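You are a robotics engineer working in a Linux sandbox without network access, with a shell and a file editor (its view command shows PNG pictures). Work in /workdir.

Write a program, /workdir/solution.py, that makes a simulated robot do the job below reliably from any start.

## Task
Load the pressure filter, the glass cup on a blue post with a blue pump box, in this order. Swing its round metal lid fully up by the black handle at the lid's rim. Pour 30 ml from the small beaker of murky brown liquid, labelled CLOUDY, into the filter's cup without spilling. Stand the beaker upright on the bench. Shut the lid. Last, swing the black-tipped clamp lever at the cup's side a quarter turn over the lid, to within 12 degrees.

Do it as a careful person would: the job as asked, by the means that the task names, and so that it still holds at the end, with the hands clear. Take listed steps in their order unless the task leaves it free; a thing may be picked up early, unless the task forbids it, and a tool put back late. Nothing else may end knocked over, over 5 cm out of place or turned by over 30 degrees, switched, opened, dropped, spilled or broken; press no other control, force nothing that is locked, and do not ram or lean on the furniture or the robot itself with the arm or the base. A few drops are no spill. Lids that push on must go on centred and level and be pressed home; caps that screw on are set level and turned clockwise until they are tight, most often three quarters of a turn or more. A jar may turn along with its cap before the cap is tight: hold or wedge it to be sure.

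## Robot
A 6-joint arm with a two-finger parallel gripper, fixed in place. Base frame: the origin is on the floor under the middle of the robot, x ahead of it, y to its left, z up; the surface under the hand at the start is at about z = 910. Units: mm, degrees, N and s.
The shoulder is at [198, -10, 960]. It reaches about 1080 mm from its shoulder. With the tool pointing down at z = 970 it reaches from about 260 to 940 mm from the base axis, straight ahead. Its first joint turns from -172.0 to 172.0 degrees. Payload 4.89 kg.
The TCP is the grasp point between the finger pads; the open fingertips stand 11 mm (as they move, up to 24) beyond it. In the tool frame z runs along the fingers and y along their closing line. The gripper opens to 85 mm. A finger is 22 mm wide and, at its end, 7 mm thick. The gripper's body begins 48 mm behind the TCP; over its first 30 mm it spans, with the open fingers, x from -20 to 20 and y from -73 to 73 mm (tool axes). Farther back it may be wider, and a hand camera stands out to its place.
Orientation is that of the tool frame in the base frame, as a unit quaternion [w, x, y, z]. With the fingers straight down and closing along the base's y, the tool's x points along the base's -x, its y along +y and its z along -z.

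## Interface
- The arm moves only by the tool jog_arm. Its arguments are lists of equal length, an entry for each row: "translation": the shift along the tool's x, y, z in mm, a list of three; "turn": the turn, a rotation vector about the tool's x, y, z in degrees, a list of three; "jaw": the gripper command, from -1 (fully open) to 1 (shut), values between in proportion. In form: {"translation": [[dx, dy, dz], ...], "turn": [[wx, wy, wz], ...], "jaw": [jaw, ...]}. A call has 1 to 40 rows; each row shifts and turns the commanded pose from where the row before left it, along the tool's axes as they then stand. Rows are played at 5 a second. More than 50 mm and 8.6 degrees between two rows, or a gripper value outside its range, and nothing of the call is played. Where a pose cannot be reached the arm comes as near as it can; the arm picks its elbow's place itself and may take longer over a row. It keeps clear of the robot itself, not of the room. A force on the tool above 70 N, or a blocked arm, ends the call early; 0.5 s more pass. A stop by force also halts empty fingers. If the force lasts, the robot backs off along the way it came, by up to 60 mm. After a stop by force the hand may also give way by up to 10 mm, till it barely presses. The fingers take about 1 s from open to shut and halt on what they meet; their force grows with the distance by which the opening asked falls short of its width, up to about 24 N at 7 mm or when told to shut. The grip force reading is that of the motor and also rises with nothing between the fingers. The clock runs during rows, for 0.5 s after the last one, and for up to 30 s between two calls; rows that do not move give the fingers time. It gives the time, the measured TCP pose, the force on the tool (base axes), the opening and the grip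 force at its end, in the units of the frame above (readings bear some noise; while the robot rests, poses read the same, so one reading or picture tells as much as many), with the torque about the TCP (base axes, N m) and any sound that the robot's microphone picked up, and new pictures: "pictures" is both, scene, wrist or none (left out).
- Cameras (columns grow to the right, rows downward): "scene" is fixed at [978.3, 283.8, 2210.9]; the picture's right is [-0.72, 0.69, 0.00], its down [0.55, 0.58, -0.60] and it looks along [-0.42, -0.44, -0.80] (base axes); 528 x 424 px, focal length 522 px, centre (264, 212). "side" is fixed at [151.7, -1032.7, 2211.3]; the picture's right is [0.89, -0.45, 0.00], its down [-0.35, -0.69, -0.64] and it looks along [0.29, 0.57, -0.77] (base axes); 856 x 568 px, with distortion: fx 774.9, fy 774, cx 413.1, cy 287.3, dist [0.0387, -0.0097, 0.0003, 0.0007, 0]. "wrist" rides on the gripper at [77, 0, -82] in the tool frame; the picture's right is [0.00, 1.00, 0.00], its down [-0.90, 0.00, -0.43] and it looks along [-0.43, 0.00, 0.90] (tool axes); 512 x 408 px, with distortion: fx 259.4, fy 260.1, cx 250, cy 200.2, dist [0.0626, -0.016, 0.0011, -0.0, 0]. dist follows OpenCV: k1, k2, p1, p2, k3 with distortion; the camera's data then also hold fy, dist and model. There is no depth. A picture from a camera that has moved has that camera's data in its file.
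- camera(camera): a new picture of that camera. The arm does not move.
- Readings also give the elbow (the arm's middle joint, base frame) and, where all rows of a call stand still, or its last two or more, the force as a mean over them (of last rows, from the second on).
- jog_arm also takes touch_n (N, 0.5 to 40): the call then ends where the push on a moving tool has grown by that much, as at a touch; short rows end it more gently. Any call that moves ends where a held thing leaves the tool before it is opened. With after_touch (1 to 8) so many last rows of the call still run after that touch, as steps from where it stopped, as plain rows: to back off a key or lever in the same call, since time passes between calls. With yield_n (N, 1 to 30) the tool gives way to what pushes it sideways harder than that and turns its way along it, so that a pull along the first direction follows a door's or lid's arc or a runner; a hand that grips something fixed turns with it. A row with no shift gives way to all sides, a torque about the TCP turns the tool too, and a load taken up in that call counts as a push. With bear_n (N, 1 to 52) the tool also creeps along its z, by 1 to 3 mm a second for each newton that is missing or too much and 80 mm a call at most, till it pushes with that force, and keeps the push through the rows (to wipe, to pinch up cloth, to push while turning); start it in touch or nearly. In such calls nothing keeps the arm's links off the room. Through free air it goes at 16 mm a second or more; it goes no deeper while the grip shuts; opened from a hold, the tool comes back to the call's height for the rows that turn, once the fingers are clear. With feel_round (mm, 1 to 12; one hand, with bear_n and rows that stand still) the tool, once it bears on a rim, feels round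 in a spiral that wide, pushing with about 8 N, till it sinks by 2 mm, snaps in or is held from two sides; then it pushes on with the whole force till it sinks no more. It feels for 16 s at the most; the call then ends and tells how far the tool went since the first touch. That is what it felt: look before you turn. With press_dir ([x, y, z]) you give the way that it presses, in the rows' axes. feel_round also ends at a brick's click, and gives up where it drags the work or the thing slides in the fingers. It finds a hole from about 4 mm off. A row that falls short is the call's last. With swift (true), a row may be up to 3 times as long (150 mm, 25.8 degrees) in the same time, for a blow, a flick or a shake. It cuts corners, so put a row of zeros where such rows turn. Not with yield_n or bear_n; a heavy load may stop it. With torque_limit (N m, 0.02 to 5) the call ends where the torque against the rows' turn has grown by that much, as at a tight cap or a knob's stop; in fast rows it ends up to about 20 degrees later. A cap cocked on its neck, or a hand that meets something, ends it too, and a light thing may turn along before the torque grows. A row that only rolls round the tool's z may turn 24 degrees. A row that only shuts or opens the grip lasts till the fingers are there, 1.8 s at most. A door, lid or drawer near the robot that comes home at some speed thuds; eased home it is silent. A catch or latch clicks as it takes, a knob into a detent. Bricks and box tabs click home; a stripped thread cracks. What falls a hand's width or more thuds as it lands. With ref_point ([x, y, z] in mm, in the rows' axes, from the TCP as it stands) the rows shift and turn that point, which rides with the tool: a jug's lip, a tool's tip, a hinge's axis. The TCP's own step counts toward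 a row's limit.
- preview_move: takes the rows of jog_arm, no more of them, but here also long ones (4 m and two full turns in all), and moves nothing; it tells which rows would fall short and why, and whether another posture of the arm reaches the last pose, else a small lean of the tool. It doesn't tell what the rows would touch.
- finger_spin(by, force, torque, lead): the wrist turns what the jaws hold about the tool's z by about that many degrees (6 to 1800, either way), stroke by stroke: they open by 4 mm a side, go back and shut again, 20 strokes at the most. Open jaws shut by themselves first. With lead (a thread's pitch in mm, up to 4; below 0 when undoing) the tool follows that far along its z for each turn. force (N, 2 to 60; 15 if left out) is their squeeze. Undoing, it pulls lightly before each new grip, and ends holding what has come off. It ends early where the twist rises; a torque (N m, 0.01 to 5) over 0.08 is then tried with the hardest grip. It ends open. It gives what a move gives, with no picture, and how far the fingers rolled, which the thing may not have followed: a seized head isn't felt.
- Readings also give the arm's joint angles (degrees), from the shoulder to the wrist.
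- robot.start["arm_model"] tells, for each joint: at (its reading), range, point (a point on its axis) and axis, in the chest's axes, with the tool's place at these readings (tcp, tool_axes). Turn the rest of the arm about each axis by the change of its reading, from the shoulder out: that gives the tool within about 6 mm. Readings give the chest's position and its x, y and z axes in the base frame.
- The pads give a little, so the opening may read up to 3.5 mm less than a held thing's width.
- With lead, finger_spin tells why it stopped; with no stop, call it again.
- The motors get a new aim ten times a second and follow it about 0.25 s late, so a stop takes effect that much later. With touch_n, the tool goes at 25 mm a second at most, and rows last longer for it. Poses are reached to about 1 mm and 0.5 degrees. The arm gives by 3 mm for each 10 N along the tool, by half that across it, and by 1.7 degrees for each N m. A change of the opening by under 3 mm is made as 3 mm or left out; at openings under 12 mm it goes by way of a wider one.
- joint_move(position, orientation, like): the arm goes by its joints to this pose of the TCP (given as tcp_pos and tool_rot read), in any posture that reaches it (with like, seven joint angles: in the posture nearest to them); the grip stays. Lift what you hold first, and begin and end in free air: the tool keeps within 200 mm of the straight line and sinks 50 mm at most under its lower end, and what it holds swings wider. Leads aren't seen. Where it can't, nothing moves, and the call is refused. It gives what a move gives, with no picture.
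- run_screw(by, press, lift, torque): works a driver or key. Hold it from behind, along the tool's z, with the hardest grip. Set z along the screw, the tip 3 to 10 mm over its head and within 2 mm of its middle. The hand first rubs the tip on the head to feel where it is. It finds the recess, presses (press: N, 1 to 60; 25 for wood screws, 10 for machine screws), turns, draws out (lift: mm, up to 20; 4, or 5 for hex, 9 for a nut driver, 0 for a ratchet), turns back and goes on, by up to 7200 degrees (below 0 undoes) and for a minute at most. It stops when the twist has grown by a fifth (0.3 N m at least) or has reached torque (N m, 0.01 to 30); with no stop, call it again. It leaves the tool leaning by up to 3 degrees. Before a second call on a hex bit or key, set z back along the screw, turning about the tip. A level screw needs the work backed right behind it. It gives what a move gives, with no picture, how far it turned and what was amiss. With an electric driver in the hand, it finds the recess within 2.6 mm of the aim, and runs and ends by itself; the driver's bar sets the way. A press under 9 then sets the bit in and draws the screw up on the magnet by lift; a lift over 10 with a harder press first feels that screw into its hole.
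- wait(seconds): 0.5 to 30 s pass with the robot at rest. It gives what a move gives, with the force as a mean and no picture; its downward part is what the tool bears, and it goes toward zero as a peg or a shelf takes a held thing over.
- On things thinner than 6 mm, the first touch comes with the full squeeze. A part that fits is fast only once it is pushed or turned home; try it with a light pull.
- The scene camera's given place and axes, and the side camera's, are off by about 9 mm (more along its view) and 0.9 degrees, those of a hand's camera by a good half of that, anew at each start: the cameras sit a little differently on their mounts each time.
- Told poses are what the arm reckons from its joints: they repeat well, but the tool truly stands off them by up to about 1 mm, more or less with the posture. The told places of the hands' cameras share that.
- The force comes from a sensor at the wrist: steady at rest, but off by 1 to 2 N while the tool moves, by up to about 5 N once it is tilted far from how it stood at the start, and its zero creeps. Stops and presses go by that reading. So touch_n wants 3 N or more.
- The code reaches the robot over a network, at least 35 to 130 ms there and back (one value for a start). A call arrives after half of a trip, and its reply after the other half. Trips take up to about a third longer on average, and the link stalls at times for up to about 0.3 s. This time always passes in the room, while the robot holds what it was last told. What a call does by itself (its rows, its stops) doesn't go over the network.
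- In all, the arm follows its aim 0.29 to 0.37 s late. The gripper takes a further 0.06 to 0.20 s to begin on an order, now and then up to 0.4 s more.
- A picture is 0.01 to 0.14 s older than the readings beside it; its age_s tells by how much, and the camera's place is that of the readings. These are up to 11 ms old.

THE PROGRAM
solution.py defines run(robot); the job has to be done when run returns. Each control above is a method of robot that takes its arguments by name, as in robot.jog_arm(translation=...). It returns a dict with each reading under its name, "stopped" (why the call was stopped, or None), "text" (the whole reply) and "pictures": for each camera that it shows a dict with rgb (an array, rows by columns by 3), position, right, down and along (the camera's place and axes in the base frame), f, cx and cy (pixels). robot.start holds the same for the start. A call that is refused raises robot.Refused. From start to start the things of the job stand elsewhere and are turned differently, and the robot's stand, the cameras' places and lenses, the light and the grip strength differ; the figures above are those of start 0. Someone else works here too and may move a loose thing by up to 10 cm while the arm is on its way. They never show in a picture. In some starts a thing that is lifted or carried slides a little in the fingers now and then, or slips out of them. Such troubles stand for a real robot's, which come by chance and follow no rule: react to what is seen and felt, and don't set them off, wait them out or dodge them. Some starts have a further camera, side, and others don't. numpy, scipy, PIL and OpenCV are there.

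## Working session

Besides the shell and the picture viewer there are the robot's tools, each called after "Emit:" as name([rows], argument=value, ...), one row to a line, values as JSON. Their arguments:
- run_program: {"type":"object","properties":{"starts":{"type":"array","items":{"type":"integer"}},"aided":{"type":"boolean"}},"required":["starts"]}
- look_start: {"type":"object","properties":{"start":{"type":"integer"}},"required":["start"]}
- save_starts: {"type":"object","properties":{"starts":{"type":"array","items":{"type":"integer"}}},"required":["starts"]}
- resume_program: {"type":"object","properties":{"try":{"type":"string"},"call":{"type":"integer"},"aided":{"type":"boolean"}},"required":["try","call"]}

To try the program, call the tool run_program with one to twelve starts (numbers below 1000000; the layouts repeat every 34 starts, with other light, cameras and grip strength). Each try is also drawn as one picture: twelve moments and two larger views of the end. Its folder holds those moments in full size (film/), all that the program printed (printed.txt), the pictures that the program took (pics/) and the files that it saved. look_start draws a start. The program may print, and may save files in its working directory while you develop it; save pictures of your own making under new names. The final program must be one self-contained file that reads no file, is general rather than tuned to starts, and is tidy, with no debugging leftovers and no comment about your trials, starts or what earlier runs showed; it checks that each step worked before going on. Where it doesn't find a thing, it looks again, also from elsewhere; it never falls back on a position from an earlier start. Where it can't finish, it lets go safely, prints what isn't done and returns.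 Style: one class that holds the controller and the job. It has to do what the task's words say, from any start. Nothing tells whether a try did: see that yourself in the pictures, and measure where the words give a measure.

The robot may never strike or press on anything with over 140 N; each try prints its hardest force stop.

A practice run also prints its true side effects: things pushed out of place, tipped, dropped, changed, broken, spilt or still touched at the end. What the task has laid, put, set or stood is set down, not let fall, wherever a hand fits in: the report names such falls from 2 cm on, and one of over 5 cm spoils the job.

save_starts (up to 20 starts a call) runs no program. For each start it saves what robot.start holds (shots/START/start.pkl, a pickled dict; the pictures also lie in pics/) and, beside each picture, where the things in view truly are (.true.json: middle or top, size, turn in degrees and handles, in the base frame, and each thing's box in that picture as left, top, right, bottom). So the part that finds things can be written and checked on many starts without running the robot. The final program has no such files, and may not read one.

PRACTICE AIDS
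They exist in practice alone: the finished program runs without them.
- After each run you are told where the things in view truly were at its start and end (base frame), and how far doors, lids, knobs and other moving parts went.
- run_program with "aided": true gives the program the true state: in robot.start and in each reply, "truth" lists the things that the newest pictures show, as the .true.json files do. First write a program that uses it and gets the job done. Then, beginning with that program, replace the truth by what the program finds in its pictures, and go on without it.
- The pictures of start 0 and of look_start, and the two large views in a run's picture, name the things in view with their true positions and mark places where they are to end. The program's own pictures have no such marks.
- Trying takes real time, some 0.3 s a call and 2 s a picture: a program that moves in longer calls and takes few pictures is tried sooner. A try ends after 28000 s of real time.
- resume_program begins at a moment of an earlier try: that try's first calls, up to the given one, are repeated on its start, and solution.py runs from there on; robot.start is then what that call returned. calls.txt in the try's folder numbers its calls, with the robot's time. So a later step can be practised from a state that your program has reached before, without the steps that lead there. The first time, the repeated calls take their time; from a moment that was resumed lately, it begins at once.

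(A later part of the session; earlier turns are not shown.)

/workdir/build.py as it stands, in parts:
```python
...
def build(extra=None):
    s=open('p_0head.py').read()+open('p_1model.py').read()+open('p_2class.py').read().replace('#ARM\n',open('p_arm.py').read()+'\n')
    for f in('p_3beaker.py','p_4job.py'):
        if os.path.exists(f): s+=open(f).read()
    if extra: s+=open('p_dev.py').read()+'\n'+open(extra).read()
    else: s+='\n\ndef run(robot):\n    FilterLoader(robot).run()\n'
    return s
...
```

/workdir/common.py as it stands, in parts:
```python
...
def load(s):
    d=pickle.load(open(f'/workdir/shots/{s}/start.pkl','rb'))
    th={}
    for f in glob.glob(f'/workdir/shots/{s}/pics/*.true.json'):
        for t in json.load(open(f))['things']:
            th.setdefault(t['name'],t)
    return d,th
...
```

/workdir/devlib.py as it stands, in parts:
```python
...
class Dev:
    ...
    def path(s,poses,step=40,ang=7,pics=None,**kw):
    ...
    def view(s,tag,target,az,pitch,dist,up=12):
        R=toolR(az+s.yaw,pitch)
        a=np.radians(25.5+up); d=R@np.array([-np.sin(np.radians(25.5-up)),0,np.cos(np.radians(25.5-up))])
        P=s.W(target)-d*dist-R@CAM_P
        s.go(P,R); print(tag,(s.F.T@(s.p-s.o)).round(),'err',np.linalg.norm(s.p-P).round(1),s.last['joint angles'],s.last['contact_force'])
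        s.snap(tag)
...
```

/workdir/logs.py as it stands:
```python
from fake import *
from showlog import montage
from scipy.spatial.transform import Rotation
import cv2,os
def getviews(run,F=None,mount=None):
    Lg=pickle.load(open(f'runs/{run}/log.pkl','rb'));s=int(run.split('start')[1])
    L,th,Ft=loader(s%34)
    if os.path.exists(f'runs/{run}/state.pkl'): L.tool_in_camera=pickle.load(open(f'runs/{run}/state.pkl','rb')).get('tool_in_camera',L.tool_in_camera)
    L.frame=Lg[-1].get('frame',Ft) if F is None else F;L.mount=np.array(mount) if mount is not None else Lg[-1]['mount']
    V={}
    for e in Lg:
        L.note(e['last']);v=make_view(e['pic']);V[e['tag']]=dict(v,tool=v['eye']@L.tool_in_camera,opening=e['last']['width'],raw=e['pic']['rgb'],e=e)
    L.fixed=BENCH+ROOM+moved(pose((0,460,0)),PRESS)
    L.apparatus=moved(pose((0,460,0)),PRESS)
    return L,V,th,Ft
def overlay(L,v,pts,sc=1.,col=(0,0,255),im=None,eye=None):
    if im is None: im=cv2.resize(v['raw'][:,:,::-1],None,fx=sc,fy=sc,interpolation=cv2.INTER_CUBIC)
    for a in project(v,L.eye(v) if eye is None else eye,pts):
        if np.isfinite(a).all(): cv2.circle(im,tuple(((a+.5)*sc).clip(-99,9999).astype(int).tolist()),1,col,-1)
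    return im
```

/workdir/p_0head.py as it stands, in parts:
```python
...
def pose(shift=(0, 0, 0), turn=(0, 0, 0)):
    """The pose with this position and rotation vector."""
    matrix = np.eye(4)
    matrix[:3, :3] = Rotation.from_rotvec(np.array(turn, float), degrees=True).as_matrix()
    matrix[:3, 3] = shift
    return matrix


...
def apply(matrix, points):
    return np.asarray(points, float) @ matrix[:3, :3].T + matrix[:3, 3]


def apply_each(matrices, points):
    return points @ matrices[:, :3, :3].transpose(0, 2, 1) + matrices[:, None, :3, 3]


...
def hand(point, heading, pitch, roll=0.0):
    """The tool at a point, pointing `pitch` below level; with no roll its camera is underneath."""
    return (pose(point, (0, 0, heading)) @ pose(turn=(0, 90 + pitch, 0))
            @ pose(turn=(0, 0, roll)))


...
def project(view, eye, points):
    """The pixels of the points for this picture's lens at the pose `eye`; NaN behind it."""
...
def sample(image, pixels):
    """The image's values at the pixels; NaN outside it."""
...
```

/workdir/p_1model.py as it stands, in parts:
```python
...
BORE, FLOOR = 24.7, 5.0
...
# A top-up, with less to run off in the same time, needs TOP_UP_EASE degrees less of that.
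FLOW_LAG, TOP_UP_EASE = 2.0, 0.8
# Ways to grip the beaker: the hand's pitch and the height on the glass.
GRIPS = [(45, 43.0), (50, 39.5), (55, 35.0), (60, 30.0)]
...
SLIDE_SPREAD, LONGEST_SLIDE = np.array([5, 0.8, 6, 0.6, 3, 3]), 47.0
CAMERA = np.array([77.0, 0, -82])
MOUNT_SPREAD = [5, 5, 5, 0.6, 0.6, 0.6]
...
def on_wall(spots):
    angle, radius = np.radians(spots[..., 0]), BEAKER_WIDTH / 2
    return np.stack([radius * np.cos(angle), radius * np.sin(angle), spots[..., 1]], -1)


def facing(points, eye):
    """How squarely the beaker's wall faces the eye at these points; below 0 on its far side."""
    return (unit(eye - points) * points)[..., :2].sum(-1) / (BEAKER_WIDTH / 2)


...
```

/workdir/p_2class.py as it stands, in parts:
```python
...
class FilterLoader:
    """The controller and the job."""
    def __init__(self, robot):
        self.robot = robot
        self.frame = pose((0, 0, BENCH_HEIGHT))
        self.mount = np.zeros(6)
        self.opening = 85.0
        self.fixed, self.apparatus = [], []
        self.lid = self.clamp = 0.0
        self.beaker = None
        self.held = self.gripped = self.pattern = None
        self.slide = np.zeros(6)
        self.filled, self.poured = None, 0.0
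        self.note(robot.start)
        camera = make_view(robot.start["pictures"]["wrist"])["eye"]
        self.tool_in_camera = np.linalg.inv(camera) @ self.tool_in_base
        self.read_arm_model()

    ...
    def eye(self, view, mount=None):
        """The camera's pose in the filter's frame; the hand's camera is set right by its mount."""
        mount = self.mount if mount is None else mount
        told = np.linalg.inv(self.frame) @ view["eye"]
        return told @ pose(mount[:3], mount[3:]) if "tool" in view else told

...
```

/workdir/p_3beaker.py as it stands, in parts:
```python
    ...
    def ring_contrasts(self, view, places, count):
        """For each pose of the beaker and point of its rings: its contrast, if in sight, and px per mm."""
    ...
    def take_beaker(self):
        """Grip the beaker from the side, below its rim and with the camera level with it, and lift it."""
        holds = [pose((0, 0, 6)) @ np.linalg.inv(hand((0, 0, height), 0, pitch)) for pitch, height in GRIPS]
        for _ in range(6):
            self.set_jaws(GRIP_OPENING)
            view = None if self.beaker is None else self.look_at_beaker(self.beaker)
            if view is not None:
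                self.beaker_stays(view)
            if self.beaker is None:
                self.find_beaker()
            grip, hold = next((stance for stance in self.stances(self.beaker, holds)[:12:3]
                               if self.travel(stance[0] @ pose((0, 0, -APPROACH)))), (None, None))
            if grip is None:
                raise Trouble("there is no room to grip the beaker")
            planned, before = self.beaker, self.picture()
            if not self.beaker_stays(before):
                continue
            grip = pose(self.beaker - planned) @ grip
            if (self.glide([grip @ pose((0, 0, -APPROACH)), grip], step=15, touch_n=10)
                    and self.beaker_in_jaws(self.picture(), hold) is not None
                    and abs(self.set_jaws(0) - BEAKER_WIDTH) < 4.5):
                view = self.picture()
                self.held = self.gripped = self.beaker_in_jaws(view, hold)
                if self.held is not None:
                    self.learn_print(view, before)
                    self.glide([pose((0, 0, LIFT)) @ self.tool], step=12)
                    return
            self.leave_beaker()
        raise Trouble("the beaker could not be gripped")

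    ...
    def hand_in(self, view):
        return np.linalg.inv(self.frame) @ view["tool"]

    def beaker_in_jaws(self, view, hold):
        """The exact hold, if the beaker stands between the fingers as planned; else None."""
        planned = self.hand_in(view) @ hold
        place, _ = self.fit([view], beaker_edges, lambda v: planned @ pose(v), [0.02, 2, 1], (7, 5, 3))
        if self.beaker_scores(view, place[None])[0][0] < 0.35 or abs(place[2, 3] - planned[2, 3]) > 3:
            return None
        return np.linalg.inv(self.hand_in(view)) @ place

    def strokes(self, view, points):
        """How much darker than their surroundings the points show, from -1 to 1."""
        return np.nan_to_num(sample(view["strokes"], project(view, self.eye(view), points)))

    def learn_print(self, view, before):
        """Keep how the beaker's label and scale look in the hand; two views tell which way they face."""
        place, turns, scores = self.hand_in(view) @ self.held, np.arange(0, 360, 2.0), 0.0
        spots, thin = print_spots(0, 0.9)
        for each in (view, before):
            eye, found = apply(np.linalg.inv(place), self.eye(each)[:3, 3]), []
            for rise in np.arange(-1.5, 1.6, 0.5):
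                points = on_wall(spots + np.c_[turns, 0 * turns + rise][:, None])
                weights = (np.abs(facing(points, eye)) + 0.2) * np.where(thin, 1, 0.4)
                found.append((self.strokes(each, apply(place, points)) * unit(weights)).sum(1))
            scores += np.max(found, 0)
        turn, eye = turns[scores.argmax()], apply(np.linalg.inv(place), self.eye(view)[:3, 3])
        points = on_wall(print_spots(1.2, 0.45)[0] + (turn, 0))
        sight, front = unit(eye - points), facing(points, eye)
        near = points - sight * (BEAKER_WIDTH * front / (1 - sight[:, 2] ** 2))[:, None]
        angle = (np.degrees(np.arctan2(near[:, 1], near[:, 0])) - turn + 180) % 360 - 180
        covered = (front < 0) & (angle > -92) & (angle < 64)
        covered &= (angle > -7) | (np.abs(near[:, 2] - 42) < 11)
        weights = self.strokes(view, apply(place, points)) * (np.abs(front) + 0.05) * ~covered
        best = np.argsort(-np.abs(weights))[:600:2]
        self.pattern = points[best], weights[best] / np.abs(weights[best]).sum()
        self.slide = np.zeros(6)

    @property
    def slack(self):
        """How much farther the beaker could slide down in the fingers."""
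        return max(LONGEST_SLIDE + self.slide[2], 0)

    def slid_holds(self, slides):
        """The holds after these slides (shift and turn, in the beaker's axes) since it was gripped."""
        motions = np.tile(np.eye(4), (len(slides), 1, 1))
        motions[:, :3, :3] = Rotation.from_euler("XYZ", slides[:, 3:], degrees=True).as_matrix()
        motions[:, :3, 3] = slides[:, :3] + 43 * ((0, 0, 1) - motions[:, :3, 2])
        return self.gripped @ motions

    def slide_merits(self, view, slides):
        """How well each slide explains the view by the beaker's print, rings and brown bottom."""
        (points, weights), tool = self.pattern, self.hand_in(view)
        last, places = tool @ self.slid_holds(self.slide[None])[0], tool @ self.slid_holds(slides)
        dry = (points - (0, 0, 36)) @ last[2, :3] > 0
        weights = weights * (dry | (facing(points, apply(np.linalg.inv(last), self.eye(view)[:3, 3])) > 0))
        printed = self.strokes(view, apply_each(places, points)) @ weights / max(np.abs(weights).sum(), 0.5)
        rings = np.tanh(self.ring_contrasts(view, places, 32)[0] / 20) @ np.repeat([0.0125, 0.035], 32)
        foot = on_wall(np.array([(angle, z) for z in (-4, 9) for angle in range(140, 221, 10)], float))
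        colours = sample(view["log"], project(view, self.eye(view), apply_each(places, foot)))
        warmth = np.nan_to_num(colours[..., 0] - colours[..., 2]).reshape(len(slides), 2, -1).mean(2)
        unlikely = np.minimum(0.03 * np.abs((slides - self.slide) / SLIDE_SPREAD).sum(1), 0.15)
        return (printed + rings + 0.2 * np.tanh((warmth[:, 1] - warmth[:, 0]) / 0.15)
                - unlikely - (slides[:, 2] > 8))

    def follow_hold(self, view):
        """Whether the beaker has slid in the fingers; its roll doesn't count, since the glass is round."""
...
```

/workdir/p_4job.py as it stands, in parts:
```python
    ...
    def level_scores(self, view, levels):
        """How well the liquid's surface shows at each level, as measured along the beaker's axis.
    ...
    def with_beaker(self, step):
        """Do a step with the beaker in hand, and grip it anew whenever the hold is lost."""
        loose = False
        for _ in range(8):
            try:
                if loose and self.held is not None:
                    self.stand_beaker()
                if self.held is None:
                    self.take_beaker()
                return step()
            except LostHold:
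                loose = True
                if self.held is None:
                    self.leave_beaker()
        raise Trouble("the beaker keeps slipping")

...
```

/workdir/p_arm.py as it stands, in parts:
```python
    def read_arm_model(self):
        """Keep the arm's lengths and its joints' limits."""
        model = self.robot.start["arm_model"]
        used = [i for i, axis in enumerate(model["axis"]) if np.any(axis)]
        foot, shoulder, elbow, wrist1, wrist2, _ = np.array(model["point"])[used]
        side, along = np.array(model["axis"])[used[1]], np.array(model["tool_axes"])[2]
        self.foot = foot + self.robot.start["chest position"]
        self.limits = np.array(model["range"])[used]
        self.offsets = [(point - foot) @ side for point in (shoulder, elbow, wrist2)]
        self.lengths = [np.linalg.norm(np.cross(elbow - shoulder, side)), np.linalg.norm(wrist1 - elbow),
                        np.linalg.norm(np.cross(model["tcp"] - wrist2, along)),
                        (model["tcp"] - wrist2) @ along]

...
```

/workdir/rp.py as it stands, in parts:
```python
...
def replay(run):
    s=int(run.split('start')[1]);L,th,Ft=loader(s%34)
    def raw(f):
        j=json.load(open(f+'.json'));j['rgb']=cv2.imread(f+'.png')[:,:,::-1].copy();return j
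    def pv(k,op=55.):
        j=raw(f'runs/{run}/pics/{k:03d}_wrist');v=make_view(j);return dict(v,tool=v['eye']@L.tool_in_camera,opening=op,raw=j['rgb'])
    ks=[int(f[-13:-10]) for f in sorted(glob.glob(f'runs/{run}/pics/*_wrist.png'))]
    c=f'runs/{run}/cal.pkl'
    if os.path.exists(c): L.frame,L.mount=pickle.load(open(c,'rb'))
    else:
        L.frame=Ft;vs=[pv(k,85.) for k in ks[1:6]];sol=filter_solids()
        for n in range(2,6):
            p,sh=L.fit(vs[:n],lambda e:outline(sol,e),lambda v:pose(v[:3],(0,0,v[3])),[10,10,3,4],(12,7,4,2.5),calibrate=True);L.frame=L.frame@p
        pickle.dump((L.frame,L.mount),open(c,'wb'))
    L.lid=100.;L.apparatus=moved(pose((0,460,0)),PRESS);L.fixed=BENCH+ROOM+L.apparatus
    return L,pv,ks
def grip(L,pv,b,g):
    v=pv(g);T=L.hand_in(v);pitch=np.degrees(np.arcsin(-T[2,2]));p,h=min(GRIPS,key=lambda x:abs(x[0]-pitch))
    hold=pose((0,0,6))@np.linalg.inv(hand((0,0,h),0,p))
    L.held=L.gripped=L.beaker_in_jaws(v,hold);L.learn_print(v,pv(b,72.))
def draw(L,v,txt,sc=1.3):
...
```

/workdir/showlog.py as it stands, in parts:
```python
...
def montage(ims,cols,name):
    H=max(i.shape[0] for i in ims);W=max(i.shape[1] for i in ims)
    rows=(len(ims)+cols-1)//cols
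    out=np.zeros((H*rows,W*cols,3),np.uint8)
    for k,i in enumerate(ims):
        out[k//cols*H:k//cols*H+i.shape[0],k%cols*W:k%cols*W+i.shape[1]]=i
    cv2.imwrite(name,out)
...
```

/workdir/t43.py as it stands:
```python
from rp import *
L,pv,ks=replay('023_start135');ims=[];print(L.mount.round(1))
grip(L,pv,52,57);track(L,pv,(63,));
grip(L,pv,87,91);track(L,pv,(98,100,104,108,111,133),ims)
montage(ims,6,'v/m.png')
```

View /workdir/v/m.png

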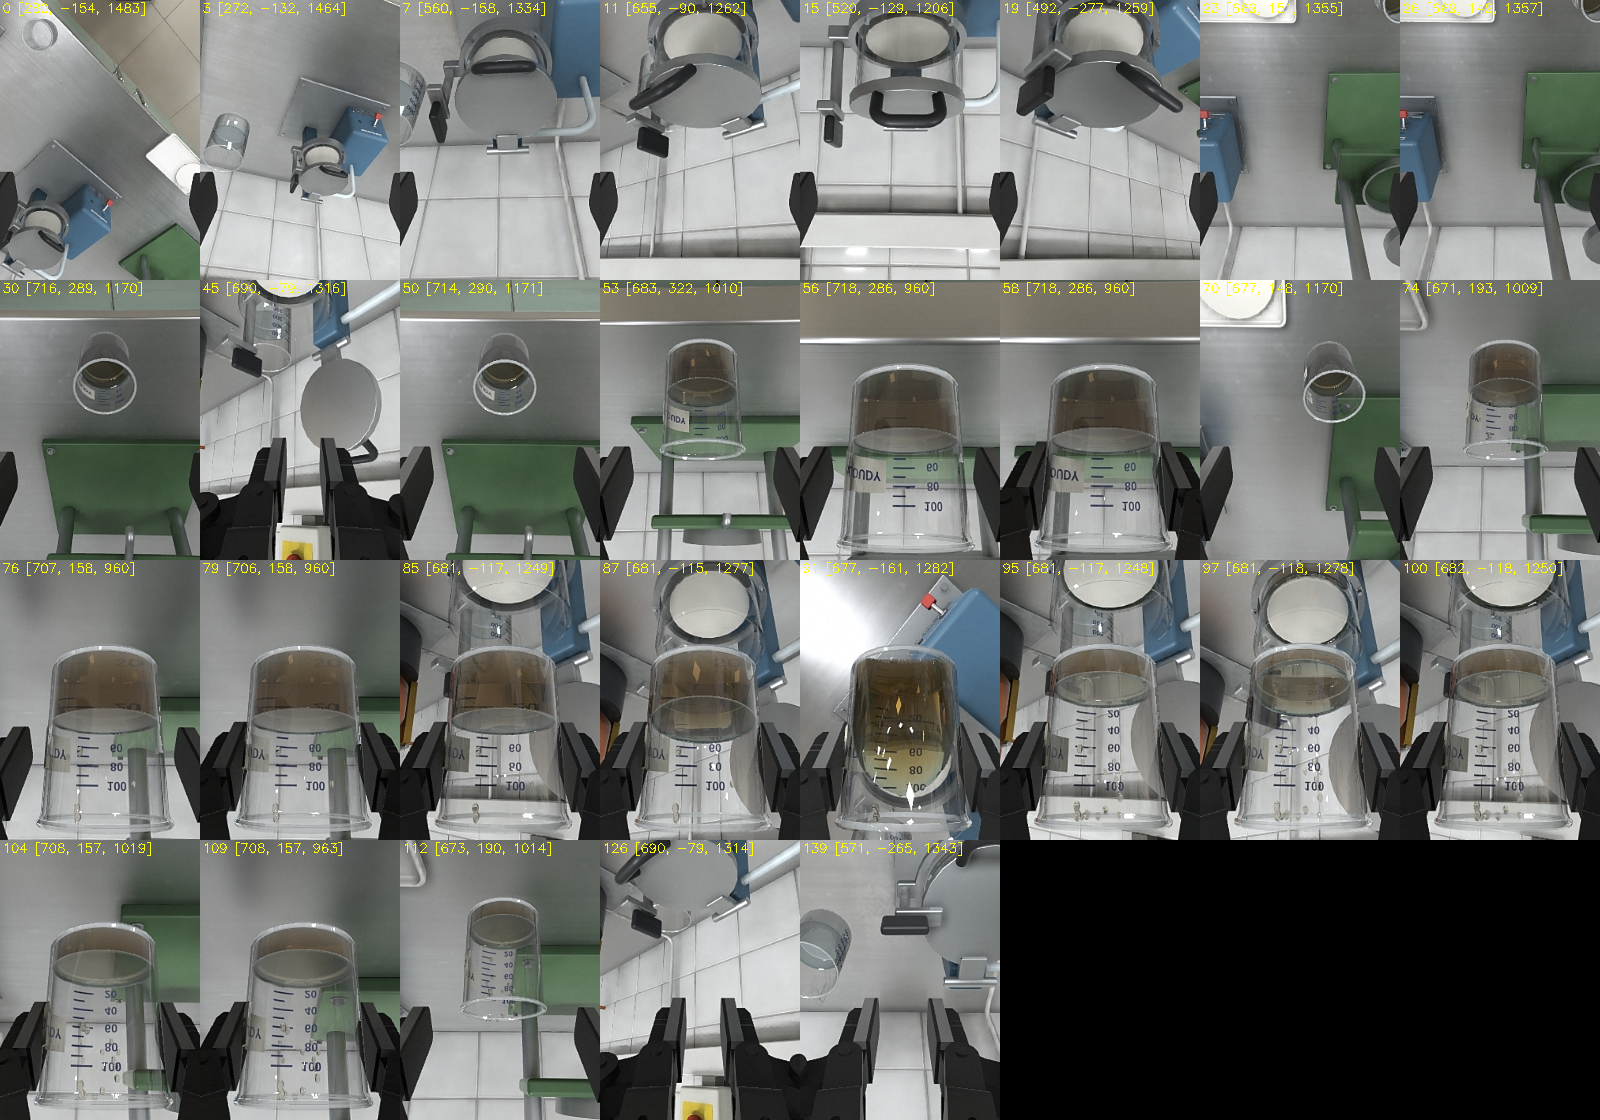

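```bash
cd /workdir; cat > t48.py <<'E'
from rp import *
for run in sys.argv[1:]:
    L,pv,ks=replay(run);print(run,L.mount.round(1))
    Z=[L.hand_in(pv(k)) for k in ks]
    g=[i for i in range(2,len(ks)) if Z[i][2,3]<60 and Z[i-1][2,3]<60 and np.linalg.norm(Z[i][:3,3]-Z[i-1][:3,3])<2][0]
    grip(L,pv,ks[g-2],ks[g])
    for k in ks[g+1:]:
        v=pv(k)
        if L.hand_in(v)[2,3]<150: break
        m=L.slide_merits(v,L.slide[None])[0];s=L.slide;r=L.follow_hold(v);P=L.hand_in(v)@L.held;tilt=np.degrees(np.arccos(P[2,2].clip(-1,1)))
        lv=np.arange(FLOOR+1,50,.1);sc=L.level_scores(v,lv)
        print('  ',k,r,'tilt',tilt.round(1),'merit',m.round(2),*((L.slide_merits(v,L.slide[None])[0].round(2),L.slide.round(1)) if s is not L.slide else ()),'vol',round(np.pi*BORE**2*(lv[sc.argmax()]-FLOOR)/1000,1) if tilt<25 else '')
E
export OMP_NUM_THREADS=1 OPENBLAS_NUM_THREADS=1; (python3 t48.py 027_start154 027_start145 027_start148 027_start160 > v/a.txt 2>&1 &); python3 t48.py 027_start139 027_start163 027_start151 027_start166; sleep 5; cat v/a.txt
```

```text
027_start139 [  1.   -1.2 -12.2  -0.7  -0.1   0.5]
   64 False tilt 0.3 merit 1.43 vol 46.4
   67 False tilt 12.5 merit 1.28 vol 45.6
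   70 True tilt 54.7 merit 0.59 0.81 [ 5.3  0.   0.2 -0.9 -0.4 -1. ] vol 
   72 False tilt 54.8 merit 0.82 vol 
   76 True tilt 0.2 merit 0.36 1.46 [ 0.2 -0.1  0.  -0.6 -0.2 -0.4] vol 15.1
   78 False tilt 0.6 merit 1.45 vol 15.1
   81 False tilt 11.5 merit 1.37 vol 14.6
   83 False tilt 0.2 merit 1.45 vol 15.1
027_start163 [2.  4.8 4.  0.3 0.2 0.3]
   66 False tilt 0.0 merit 1.47 vol 45.4
   69 False tilt 12.1 merit 1.35 vol 45.2
   72 False tilt 55.2 merit 0.74 vol 
   76 False tilt 0.2 merit 1.4 vol 14.6
   78 False tilt 12.0 merit 1.22 vol 14.4
   81 False tilt 0.3 merit 1.41 vol 14.6
027_start151 [-5.1  7.8  8.   0.   0.2 -0.1]
   63 False tilt 0.1 merit 1.63 vol 45.6
   66 False tilt 11.9 merit 1.45 vol 45.0
   69 False tilt 55.2 merit 0.68 vol 
   73 False tilt 0.1 merit 1.64 vol 15.5
   75 False tilt 12.0 merit 1.4 vol 14.9
   78 False tilt 0.2 merit 1.64 vol 15.3
027_start166 [ 1.5  0.6  5.2 -0.1  0.2  0.3]
   63 False tilt 0.1 merit 1.32 vol 47.3
   66 True tilt 9.5 merit 1.15 1.36 [ 0.1 -0.   0.9 -0.  -2.1 -0.1] vol 44.5
   69 False tilt 52.7 merit 0.86 vol 
   73 False tilt 2.4 merit 1.25 vol 14.6
   75 False tilt 9.7 merit 1.37 vol 13.8
   78 False tilt 1.9 merit 1.29 vol 14.6
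027_start154 [-2.6  0.6  8.   0.5  0.1 -0.2]
   63 False tilt 0.2 merit 1.61 vol 45.6
   66 False tilt 11.6 merit 1.61 vol 44.8
   69 False tilt 55.2 merit 0.59 vol 
   73 False tilt 0.4 merit 1.6 vol 13.6
   75 False tilt 12.4 merit 1.46 vol 13.2
   78 False tilt 0.3 merit 1.56 vol 13.4
027_start145 [ 7.   3.3 -3.6  0.6 -0.  -0. ]
   63 False tilt 0.8 merit 0.41 1.07 [-1.5  0.2 -0.4  0.7 -0.1  2.8] vol 46.0
   66 False tilt 12.2 merit 0.73 vol 45.4
   69 False tilt 54.8 merit 0.49 0.69 [-0.3  0.2 -0.6 -0.1 -0.8  4.1] vol 
   73 False tilt 0.3 merit 0.71 vol 15.5
   76 False tilt 13.0 merit 0.63 0.78 [-0.8  0.2 -0.3 -0.1  0.   3. ] vol 15.3
   78 False tilt 1.1 merit 0.81 vol 15.7
027_start148 [ -1.1   0.2 -10.5   0.2   0.2  -0. ]
   64 False tilt 0.2 merit 1.07 vol 46.2
   67 False tilt 11.9 merit 0.76 vol 45.2
   70 False tilt 55.2 merit 0.47 0.8 [ 0.3  0.3 -0.3 -0.  -0.   3.4] vol 
   74 False tilt 0.6 merit 0.65 0.87 [ 0.4  0.2 -0.2 -0.   0.6  0.8] vol 16.1
   76 False tilt 12.0 merit 0.77 vol 16.1
   79 False tilt 0.2 merit 0.88 vol 16.1
027_start160 [-2.1  1.4 14.6 -0.1  0.1  0.2]
   65 False tilt 0.2 merit 0.58 1.43 [ 0.8  0.2  0.1 -0.   0.1  2.6] vol 46.2
   67 False tilt 12.1 merit 1.32 vol 45.4
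   70 False tilt 55.3 merit 0.67 vol 
   74 False tilt 0.3 merit 1.36 vol 16.1
   77 False tilt 12.0 merit 1.21 vol 15.7
   79 False tilt 0.2 merit 1.35 vol 16.3
```

```bash
cd /workdir && cat > t49.py <<'E'
# tracker noise on unaided runs: usage t49.py part variant
from rp import *
import variants
part,var=int(sys.argv[1]),sys.argv[2];variants.use(var,G)
runs=[os.path.basename(r) for r in sorted(glob.glob('runs/019*')+glob.glob('runs/02[0134]*')+glob.glob('runs/027*')) if '023_start135' not in r][part::2]
out={}
for run in runs:
    L,pv,ks=replay(run)
    def tool(k):
        j=json.load(open(f'runs/{run}/pics/{k:03d}_wrist.json'));e=pose(j['position']);e[:3,:3]=np.array([j['right'],j['down'],j['along']]).T;return np.linalg.inv(L.frame)@e@L.tool_in_camera
    Z=[tool(k) for k in ks]
    g=[i for i in range(2,len(ks)-1) if Z[i][2,3]<60 and Z[i-1][2,3]<60 and np.linalg.norm(Z[i][:3,3]-Z[i-1][:3,3])<2 and Z[i+1][2,3]>250 and np.hypot(*Z[i+1][:2,3])<90][0]
    grip(L,pv,ks[g-2],ks[g]);rec=[]
    for i in range(g+1,min(g+6,len(ks))):
        if Z[i][2,3]<150: break
        v=pv(ks[i]);r=L.follow_hold(v);tilt=np.degrees(np.arccos((Z[i]@L.gripped)[2,2].clip(-1,1)))
        rec.append((ks[i],tilt,r,L.slide.copy()))
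    out[run]=rec
pickle.dump(out,open(f'v/noise_{var}_{part}.pkl','wb'))
E
cat > variants.py <<'E'
def use(var,G):
    if var!='base': exec(open(f'var_{var}.py').read(),G)
E
cat > t50.py <<'E'
import pickle,sys,numpy as np
for var in sys.argv[1:]:
    o={}
    for p in (0,1): o.update(pickle.load(open(f'v/noise_{var}_{p}.pkl','rb')))
    print('==',var,len(o));P=[]
    for run,rec in sorted(o.items()):
        S=np.array([r[3] for r in rec]);p=[r[3][4] for r in rec if r[1]>45];P+=p[-1:]
        if np.abs(S[:,:3]).max()>1.5 or np.abs(S[:,4]).max()>.7: print(' ',run[:3]+run[9:],' '.join(f'{r[1]:.0f}:({r[3][0]:.1f},{r[3][2]:.1f},{r[3][4]:.1f})' for r in rec))
    print('  pitch at pour rms',np.sqrt(np.mean(np.square(P))).round(2),'max',np.abs(P).max().round(1))
E
export OMP_NUM_THREADS=1 OPENBLAS_NUM_THREADS=1; python3 t49.py 0 base & python3 t49.py 1 base; wait; python3 t50.py base
```

```text
== base 34
  019113 1:(-2.6,0.8,-2.6) 3:(-2.6,0.8,-2.6) 15:(-2.6,0.8,-2.6) 58:(-2.6,0.8,-2.6) 3:(-2.6,0.8,-2.6)
  020114 0:(0.0,0.0,0.0) 12:(0.0,0.0,0.0) 55:(0.0,0.0,0.0) 0:(-0.0,0.1,-1.6) 2:(-0.0,0.1,-1.6)
  020117 0:(0.0,0.0,0.0) 12:(0.0,0.0,0.0) 56:(0.0,0.0,0.0) 56:(4.1,0.1,-0.3) 1:(0.0,-0.1,0.1)
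  020119 1:(1.4,0.4,1.1) 12:(1.4,0.4,1.1) 55:(1.4,0.4,1.1) 0:(1.4,0.4,1.1) 12:(1.4,0.4,1.1)
  021124 0:(-0.4,-0.5,-0.8) 13:(-0.4,-0.5,-0.8) 57:(-0.3,-0.9,-1.5) 57:(-0.3,-0.9,-1.5) 1:(-0.3,-0.6,-0.9)
  023130 0:(-1.8,-0.3,-1.2) 1:(-1.8,-0.3,-1.2) 13:(-1.8,-0.3,-1.2) 56:(-1.8,-0.3,-1.2) 1:(-1.8,-0.3,-1.2)
  027139 1:(0.0,0.0,0.0) 12:(0.0,0.0,0.0) 55:(5.3,0.2,-0.4) 55:(5.3,0.2,-0.4) 0:(0.2,0.0,-0.2)
  027142 0:(0.0,0.0,0.0) 12:(0.0,0.0,0.0) 56:(0.0,0.0,0.0) 1:(-1.3,-0.2,-0.8) 13:(-1.3,-0.2,-0.8)
  027145 1:(-1.5,-0.4,-0.1) 12:(-1.5,-0.4,-0.1) 56:(-0.3,-0.6,-0.8) 1:(-0.3,-0.6,-0.8) 13:(-0.8,-0.3,0.0)
  027157 0:(0.0,0.0,0.0) 12:(0.0,0.0,0.0) 55:(2.0,-0.4,0.1) 0:(1.9,0.3,-2.7) 2:(1.9,0.3,-2.7)
  027166 0:(0.0,0.0,0.0) 12:(0.1,0.9,-2.1) 55:(0.1,0.9,-2.1) 0:(0.1,0.9,-2.1) 12:(0.1,0.9,-2.1)
  pitch at pour rms 0.72 max 2.6
```

```bash
cd /workdir && cat > var_A.py <<'E'
_lp=FilterLoader.learn_print
def ring_merits(self,view,places):
    return np.tanh(self.ring_contrasts(view, places, 32)[0] / 20) @ np.repeat([0.0125, 0.035], 32)
def learn_print(self,view,before):
    _lp(self,view,before)
    slides=np.random.default_rng(0).normal(0,(0.7,0.4,0.7,0.3,0.8,0),(1500,6))
    holds=self.slid_holds(slides)
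    self.ring_offset=np.linalg.inv(self.gripped)@holds[ring_merits(self,view,self.hand_in(view)@holds).argmax()]
def slide_merits(self, view, slides):
    (points, weights), tool = self.pattern, self.hand_in(view)
    last, places = tool @ self.slid_holds(self.slide[None])[0], tool @ self.slid_holds(slides)
    dry = (points - (0, 0, 36)) @ last[2, :3] > 0
    weights = weights * (dry | (facing(points, apply(np.linalg.inv(last), self.eye(view)[:3, 3])) > 0))
    printed = self.strokes(view, apply_each(places, points)) @ weights / max(np.abs(weights).sum(), 0.5)
    rings = ring_merits(self,view,places@self.ring_offset)
    foot = on_wall(np.array([(angle, z) for z in (-4, 9) for angle in range(140, 221, 10)], float))
    colours = sample(view["log"], project(view, self.eye(view), apply_each(places, foot)))
    warmth = np.nan_to_num(colours[..., 0] - colours[..., 2]).reshape(len(slides), 2, -1).mean(2)
    unlikely = np.minimum(0.03 * np.abs((slides - self.slide) / SPR).sum(1), 0.15)
    return (printed + rings + 0.2 * np.tanh((warmth[:, 1] - warmth[:, 0]) / 0.15)
            - unlikely - (slides[:, 2] > 8))
SPR=SLIDE_SPREAD
FilterLoader.learn_print=learn_print;FilterLoader.slide_merits=slide_merits
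E
export OMP_NUM_THREADS=1 OPENBLAS_NUM_THREADS=1; python3 t49.py 0 A & python3 t49.py 1 A; wait; python3 t50.py A
```

```text
== A 34
  019113 1:(-3.7,0.6,-2.9) 3:(-3.7,0.6,-2.9) 15:(-3.7,0.6,-2.9) 58:(-3.7,0.6,-2.9) 3:(-3.7,0.6,-2.9)
  020114 0:(0.0,0.0,0.0) 12:(0.0,0.0,0.0) 55:(0.0,0.0,0.0) 0:(0.2,0.2,-2.0) 2:(0.2,0.2,-2.0)
  020117 0:(0.0,0.0,0.0) 12:(0.0,0.0,0.0) 56:(1.3,-0.3,0.7) 56:(1.3,-0.3,0.7) 1:(0.4,-0.2,0.3)
  021124 0:(-1.1,-0.8,-1.6) 13:(-1.1,-0.8,-1.6) 57:(-1.1,-0.8,-1.6) 57:(-1.1,-0.8,-1.6) 1:(-1.1,-0.8,-1.6)
  023130 0:(-1.2,-0.3,-1.4) 1:(-1.2,-0.3,-1.4) 13:(-1.2,-0.3,-1.4) 56:(-1.2,-0.3,-1.4) 1:(-1.2,-0.3,-1.4)
  027139 1:(0.0,0.0,0.0) 12:(0.0,0.0,0.0) 55:(4.8,0.1,-0.1) 55:(4.8,0.1,-0.1) 0:(0.3,-0.1,-0.1)
  027142 0:(0.0,0.0,0.0) 12:(0.0,0.0,0.0) 56:(0.0,0.0,0.0) 1:(-0.6,-0.4,-1.1) 13:(-0.6,-0.4,-1.1)
  027145 1:(-0.5,-0.5,-0.5) 12:(-0.5,-0.5,-0.5) 56:(-3.2,0.6,2.0) 1:(-1.5,-0.4,0.2) 13:(-1.5,-0.4,0.2)
  027148 1:(0.0,0.0,0.0) 12:(0.0,0.0,0.0) 55:(-0.1,-0.3,-0.7) 0:(-0.3,0.1,0.2) 11:(-0.3,0.1,0.2)
  027157 0:(0.0,0.0,0.0) 12:(0.0,0.0,0.0) 55:(1.5,-0.4,0.1) 0:(1.5,0.3,-2.8) 2:(1.5,0.3,-2.8)
  pitch at pour rms 0.74 max 2.9
```

```bash
cd /workdir && cat > t51.py <<'E'
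from rp import *
o={}
for p in (0,1): o.update(pickle.load(open(f'v/noise_base_{p}.pkl','rb')))
ims=[]
for run,i,j in (('019_start113',-1,0),('020_start114',0,3),('021_start124',-1,0),('023_start130',-1,0),('027_start157',0,3),('027_start166',-1,1)):
    ks=[int(f[-13:-10]) for f in sorted(glob.glob(f'runs/{run}/pics/*_wrist.png'))];r=[x[0] for x in o[run]]
    a=r[i] if i>=0 else ks[ks.index(r[0])-1];b=r[j]
    A,B=[cv2.resize(cv2.imread(f'runs/{run}/pics/{k:03d}_wrist.png',0)[135:365,170:330].astype(np.float32),None,fx=3,fy=3,interpolation=cv2.INTER_CUBIC) for k in (a,b)]
    A,B=[(np.log(x+10)-cv2.GaussianBlur(np.log(x+10),(0,0),12))*260+128 for x in (A,B)]
    im=np.dstack([B,B,A]).clip(0,255).astype(np.uint8).copy();cv2.putText(im,run,(2,14),0,.5,(0,255,255),1);ims.append(im)
montage(ims,3,'v/m.png')
E
python3 t51.py
```

```text
(no output)
```

View /workdir/v/m.png

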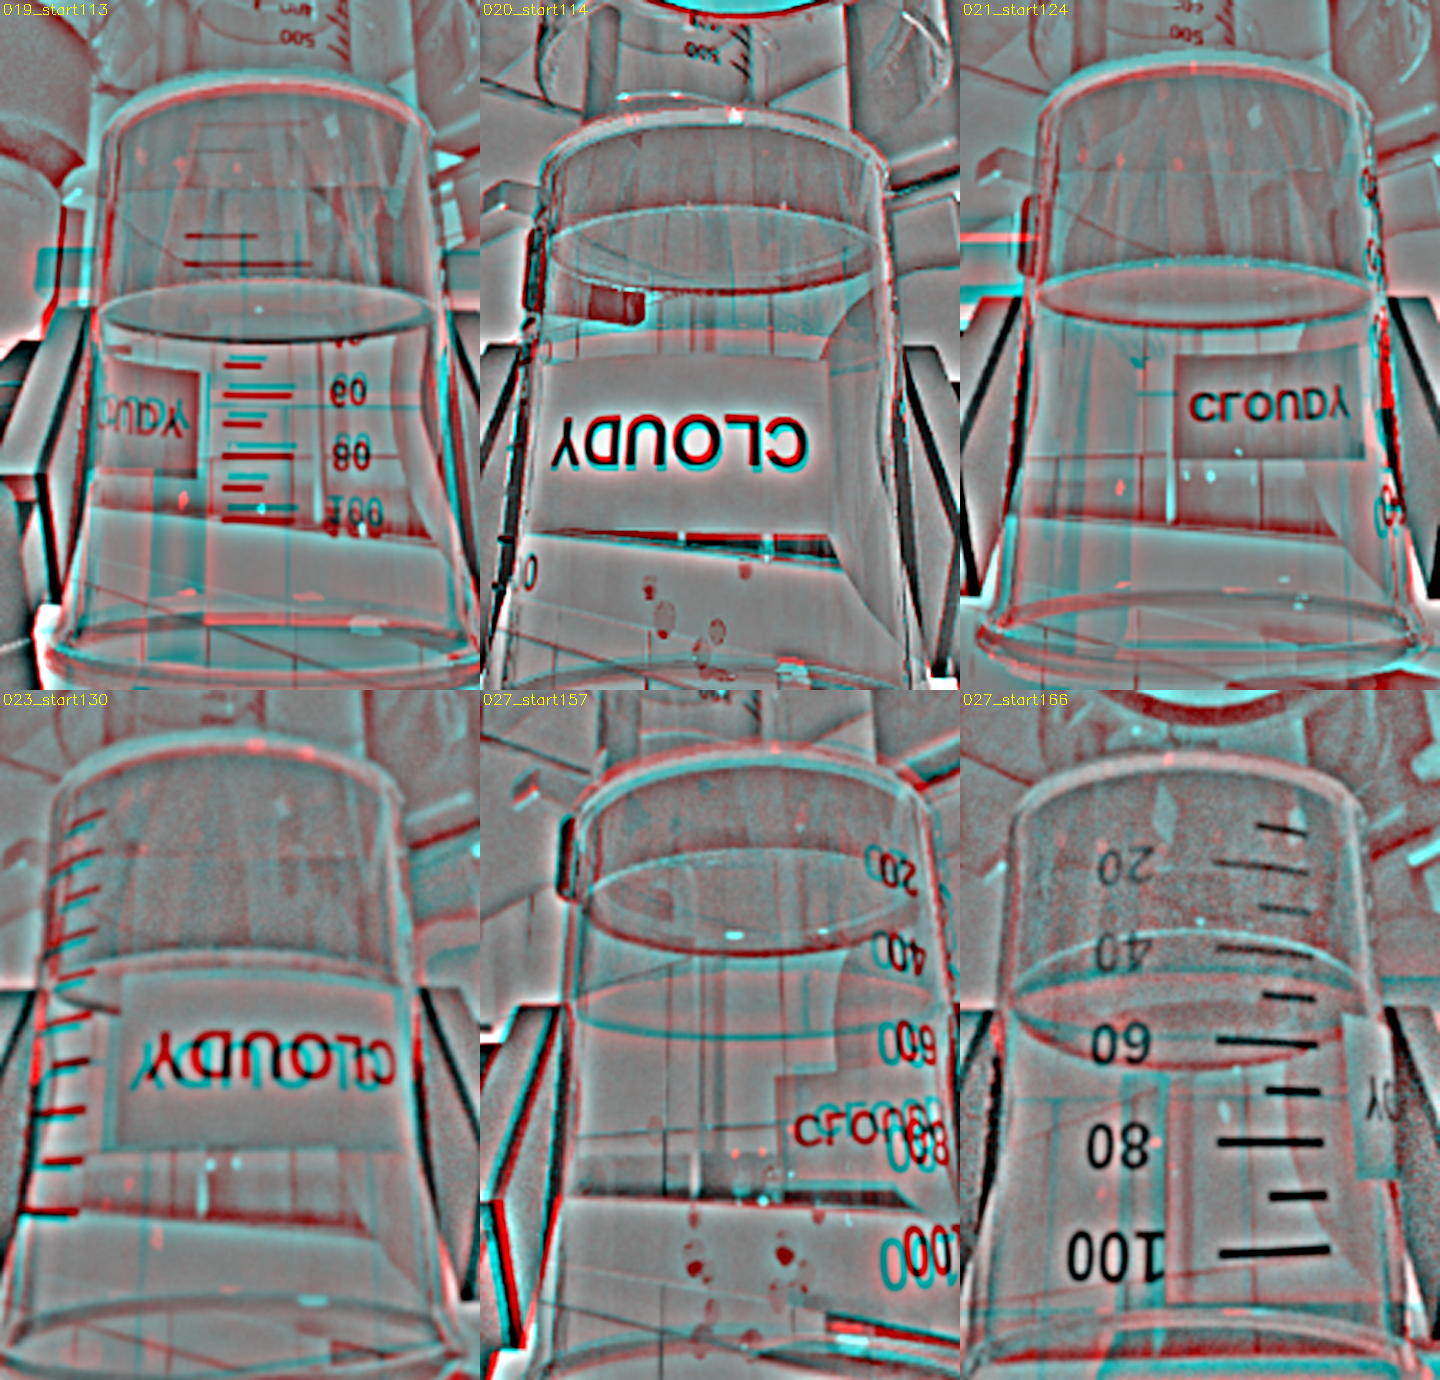

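```bash
cd /workdir && (cat var_A.py; echo "SPR=np.array([2,0.8,2,0.6,1.0,3])") > var_A2.py; export OMP_NUM_THREADS=1 OPENBLAS_NUM_THREADS=1; python3 t49.py 0 A2 & python3 t49.py 1 A2; wait; python3 t50.py A2
```

```text
== A2 34
  019113 1:(-3.7,0.5,-3.0) 3:(-3.7,0.5,-3.0) 15:(-3.7,0.5,-3.0) 58:(-3.7,0.5,-3.0) 3:(-3.7,0.5,-3.0)
  020114 0:(0.0,0.0,0.0) 12:(0.0,0.0,0.0) 55:(0.0,0.0,0.0) 0:(0.0,0.2,-1.8) 2:(0.0,0.2,-1.8)
  021124 0:(-0.9,-0.7,-1.3) 13:(-0.9,-0.7,-1.3) 57:(-0.9,-0.7,-1.3) 57:(-0.9,-0.7,-1.3) 1:(-0.9,-0.7,-1.3)
  023130 0:(-1.2,-0.3,-1.3) 1:(-1.2,-0.3,-1.3) 13:(-1.2,-0.3,-1.3) 56:(-1.2,-0.3,-1.3) 1:(-1.2,-0.3,-1.3)
  027139 1:(0.0,0.0,0.0) 12:(0.0,0.0,0.0) 55:(4.7,0.1,-0.1) 55:(4.7,0.1,-0.1) 0:(0.3,-0.1,-0.1)
  027142 0:(0.0,0.0,0.0) 12:(0.0,0.0,0.0) 56:(0.0,0.0,0.0) 1:(-0.0,-0.3,-0.7) 13:(-0.0,-0.3,-0.7)
  027145 1:(-0.4,-0.5,-0.4) 12:(-0.4,-0.5,-0.4) 56:(-0.4,-0.7,-0.8) 1:(-0.4,-0.7,-0.8) 13:(-0.4,-0.7,-0.8)
  027157 0:(0.0,0.0,0.0) 12:(0.0,0.0,0.0) 55:(1.5,-0.4,0.1) 0:(1.5,0.3,-2.7) 2:(1.5,0.3,-2.7)
  pitch at pour rms 0.63 max 3.0
```

```bash
cd /workdir && python3 - <<'E'
p=open('p_3beaker.py').read()
p=p.replace('''        self.pattern = points[best], weights[best] / np.abs(weights[best]).sum()
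        self.slide = np.zeros(6)
''','''        self.pattern = points[best], weights[best] / np.abs(weights[best]).sum()

    def ring_merits(self, view, holds):
        """How well the beaker's rim and, above all, its foot show at each hold."""
        contrasts = self.ring_contrasts(view, self.hand_in(view) @ holds, 32)[0]
        return np.tanh(contrasts / 20) @ np.repeat([0.0125, 0.035], 32)

    def learn_rings(self, view):
        """Keep by how much the rings seem to lie off the hold, so that this is not taken for a slide."""
        holds = self.slid_holds(np.random.default_rng(0).normal(0, (0.7, 0.4, 0.7, 0.3, 0.8, 0), (1500, 6)))
        self.ring_offset = np.linalg.inv(self.gripped) @ holds[self.ring_merits(view, holds).argmax()]
''')
p=p.replace('''                    self.learn_print(view, before)
''','''                    self.slide = np.zeros(6)
                    self.learn_print(view, before)
                    self.learn_rings(view)
''')
p=p.replace('''        (points, weights), tool = self.pattern, self.hand_in(view)
        last, places = tool @ self.slid_holds(self.slide[None])[0], tool @ self.slid_holds(slides)
''','''        (points, weights), tool, holds = self.pattern, self.hand_in(view), self.slid_holds(slides)
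        last, places = tool @ self.slid_holds(self.slide[None])[0], tool @ holds
''')
a=p.index("        rings = np.tanh(self.ring_contrasts(view, places, 32)");b=p.index("        foot = on_wall")
p=p[:a]+"        rings = self.ring_merits(view, holds @ self.ring_offset)\n"+p[b:]
p=p.replace("np.minimum(0.03 * np.abs((slides - self.slide) / SLIDE_SPREAD).sum(1), 0.15)","np.minimum(np.abs(slides - self.slide) @ SLIDE_COST, 0.15)")
open('p_3beaker.py','w').write(p)
p=open('p_1model.py').read()
p=p.replace('''CAMERA = np.array''','''# How much better a slide has to explain a picture, for each mm and degree of it.
SLIDE_COST = np.array([0.015, 0.0375, 0.015, 0.05, 0.03, 0.01])
CAMERA = np.array''')
p=p.replace("FLOW_LAG, TOP_UP_EASE = 2.0, 0.8","FLOW_LAG, TOP_UP_EASE = 1.9, 0.8")
open('p_1model.py','w').write(p)
p=open('p_2class.py').read()
p=p.replace("self.held = self.gripped = self.pattern = None","self.held = self.gripped = self.pattern = self.ring_offset = None")
open('p_2class.py','w').write(p)
p=open('p_4job.py').read()
p=p.replace('''            except LostHold:
                loose = True
''','''            except LostHold as trouble:
                print(f"Gripping anew: {trouble}.")
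                loose = True
''')
open('p_4job.py','w').write(p)
p=open('rp.py').read()
p=p.replace("L.learn_print(v,pv(b,72.))","L.slide=np.zeros(6);L.learn_print(v,pv(b,72.));L.learn_rings(v)")
open('rp.py','w').write(p)
E
cat > t23.py <<'E'
from logs import *
for run in sys.argv[1:]:
    L,V,th,F=getviews(run);ks=list(V);L.held=None;print(run);out=''
    for i,k in enumerate(ks):
        v=V[k];e=v['e']
        if 'take' in k and e['last']['width']<60:
            p=np.degrees(np.arcsin(-v['tool'][2,2]));g=min(GRIPS,key=lambda g:abs(g[0]-p));nom=pose((0,0,6))@np.linalg.inv(hand((0,0,g[1]),0,g[0]))
            L.held=L.gripped=H0=L.beaker_in_jaws(v,nom);L.slide=np.zeros(6);L.learn_print(v,V[ks[i-2]]);L.learn_rings(v);R=np.linalg.inv(H0)
        elif e['held'] is not None:
            r=L.follow_hold(v);H=L.held;tilt=np.degrees(np.arccos((v['tool']@H)[2,2]))
            tr=min(((apply(np.linalg.inv(v['tool']),t['centre']),t['tilt']) for t in e['truth'] or [dict(name='beaker',centre=(0,0,0),tilt=-1)] if 'beaker' in t['name']),key=lambda b:np.linalg.norm(b[0]))
            err=apply(R@H,(0,0,36))-apply(R,tr[0])
            if r or (tr[1]>=0 and(np.abs(err).max()>3 or abs(tilt-tr[1])>1.1)): print('  ',k[:6],r,L.slide[[0,2,4]].round(1),'tilt',tilt.round(1),*((tr[1],'err',err.round(1)) if tr[1]>=0 else ()))
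E
export OMP_NUM_THREADS=1 OPENBLAS_NUM_THREADS=1; python3 t23.py 013_start33 014_start13 014_start27 014_start4 015_start13 015_start18 015_start27 025_start135 026_start1 > v/a.txt 2>&1 & python3 t23.py 016_start102 016_start104 016_start105 016_start107 016_start108 016_start109 016_start110 016_start111 022_start126 026_start27 > v/b.txt 2>&1; python3 t43.py; wait; cat v/a.txt v/b.txt
```

```text
[-0.7  2.8 -7.2  0.3  0.3  0.4]
63 True [ -0.1   0.1 -20.2] [-0.4 -0.8  0. ] z 247.7 tilt 0.8 
98 True [ -0.    2.3 -41.7] [-1.5 -0.9  0. ] z 231.5 tilt 1.5 
100 True [  3.6   4.6 -40.2] [-0.9  0.5 -0. ] z 231.1 tilt 1.6 
104 True [  4.9   0.7 -27.1] [ 1.2 -7.9 -0.1] z 225.8 tilt 8.6 
108 True [-15.8  -0.  -10.1] [0.9 0.5 0. ] z 0.6 tilt 0.5 
111 False [-15.9  -0.1  -9.8] [0.9 0.5 0. ] z 0.5 tilt 0.8 
133 False [-15.9  -0.1  -9.8] [0.9 0.5 0. ] z 11.9 tilt 1.3 
013_start33
   16_pou True [-2.4 -0.5 -0. ] tilt 0.7 0 err [ 0.8 -1.1 -0.3]
   23_sta True [-4.6 -0.1 -1.9] tilt 1.8 2 err [ 0.9 -0.6 -0.3]
014_start13
014_start27
   13_pou True [ -0.9 -23.4  -0.5] tilt 1.2 0 err [ 1.5 -0.5  1. ]
   14_tip True [  3.8 -20.4   4.6] tilt 3.9 4 err [4.  1.5 3.8]
   15_tip True [  7.6 -18.5  -6.9] tilt 6.7 8 err [ 6.  -0.9  0.7]
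   16_tip True [  0.7 -14.3 -13.5] tilt 11.8 11 err [-1.4 -0.6  1.6]
   17_tip True [ -0.2 -11.8 -12.9] tilt 11.9 11 err [-2.8 -0.1  1.5]
014_start4
   13_pou True [ 0.  -1.8  0.1] tilt 0.4 0 err [-1.3 -0.4  0.2]
   21_tip True [ 1.8 -1.9  0.3] tilt 12.8 13 err [0.3 0.2 0. ]
   22_sta True [ 0.1 -1.8  0.3] tilt 0.7 1 err [-0.8  1.1  0.4]
015_start13
   21_sta False [0. 0. 0.] tilt 0.6 1 err [3.4 0.5 2.6]
015_start18
015_start27
   13_tip True [ -0.5 -18.7  -0.7] tilt 0.9 0 err [ 1.1 -0.9  0.5]
025_start135
   13_tip True [ -1.  -40.3   0. ] tilt 0.2 0 err [-1.5  0.5  0.4]
   22_tip True [  7.  -24.   -3.3] tilt 3.4 3 err [-0.4  0.1 -0. ]
026_start1
016_start102
016_start104
016_start105
016_start107
016_start108
016_start109
016_start110
016_start111
   13_tip True [ -1.8 -15.5  10. ] tilt 10.5 1 err [-2.4 -1.4  1.7]
   14_sta False [ -1.8 -15.5  10. ] tilt 10.2 0 err [-2.8 -2.1  1. ]
   15_sta False [ -1.8 -15.5  10. ] tilt 10.4 1 err [-3.  -1.9  1.5]
   16_sta False [ -1.8 -15.5  10. ] tilt 10.3 1 err [-1.8 -2.   1.6]
   27_tip False [-1.  0. -0.] tilt 12.5 11 err [-0.7 -1.4 -0.6]
   28_tip False [-1.  0. -0.] tilt 12.5 11 err [-1.2 -1.  -0.8]
022_start126
026_start27
   19_tip True [ 1.8  0.  -0.9] tilt 1.4 1 err [ 0.5 -0.2  1.4]
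```

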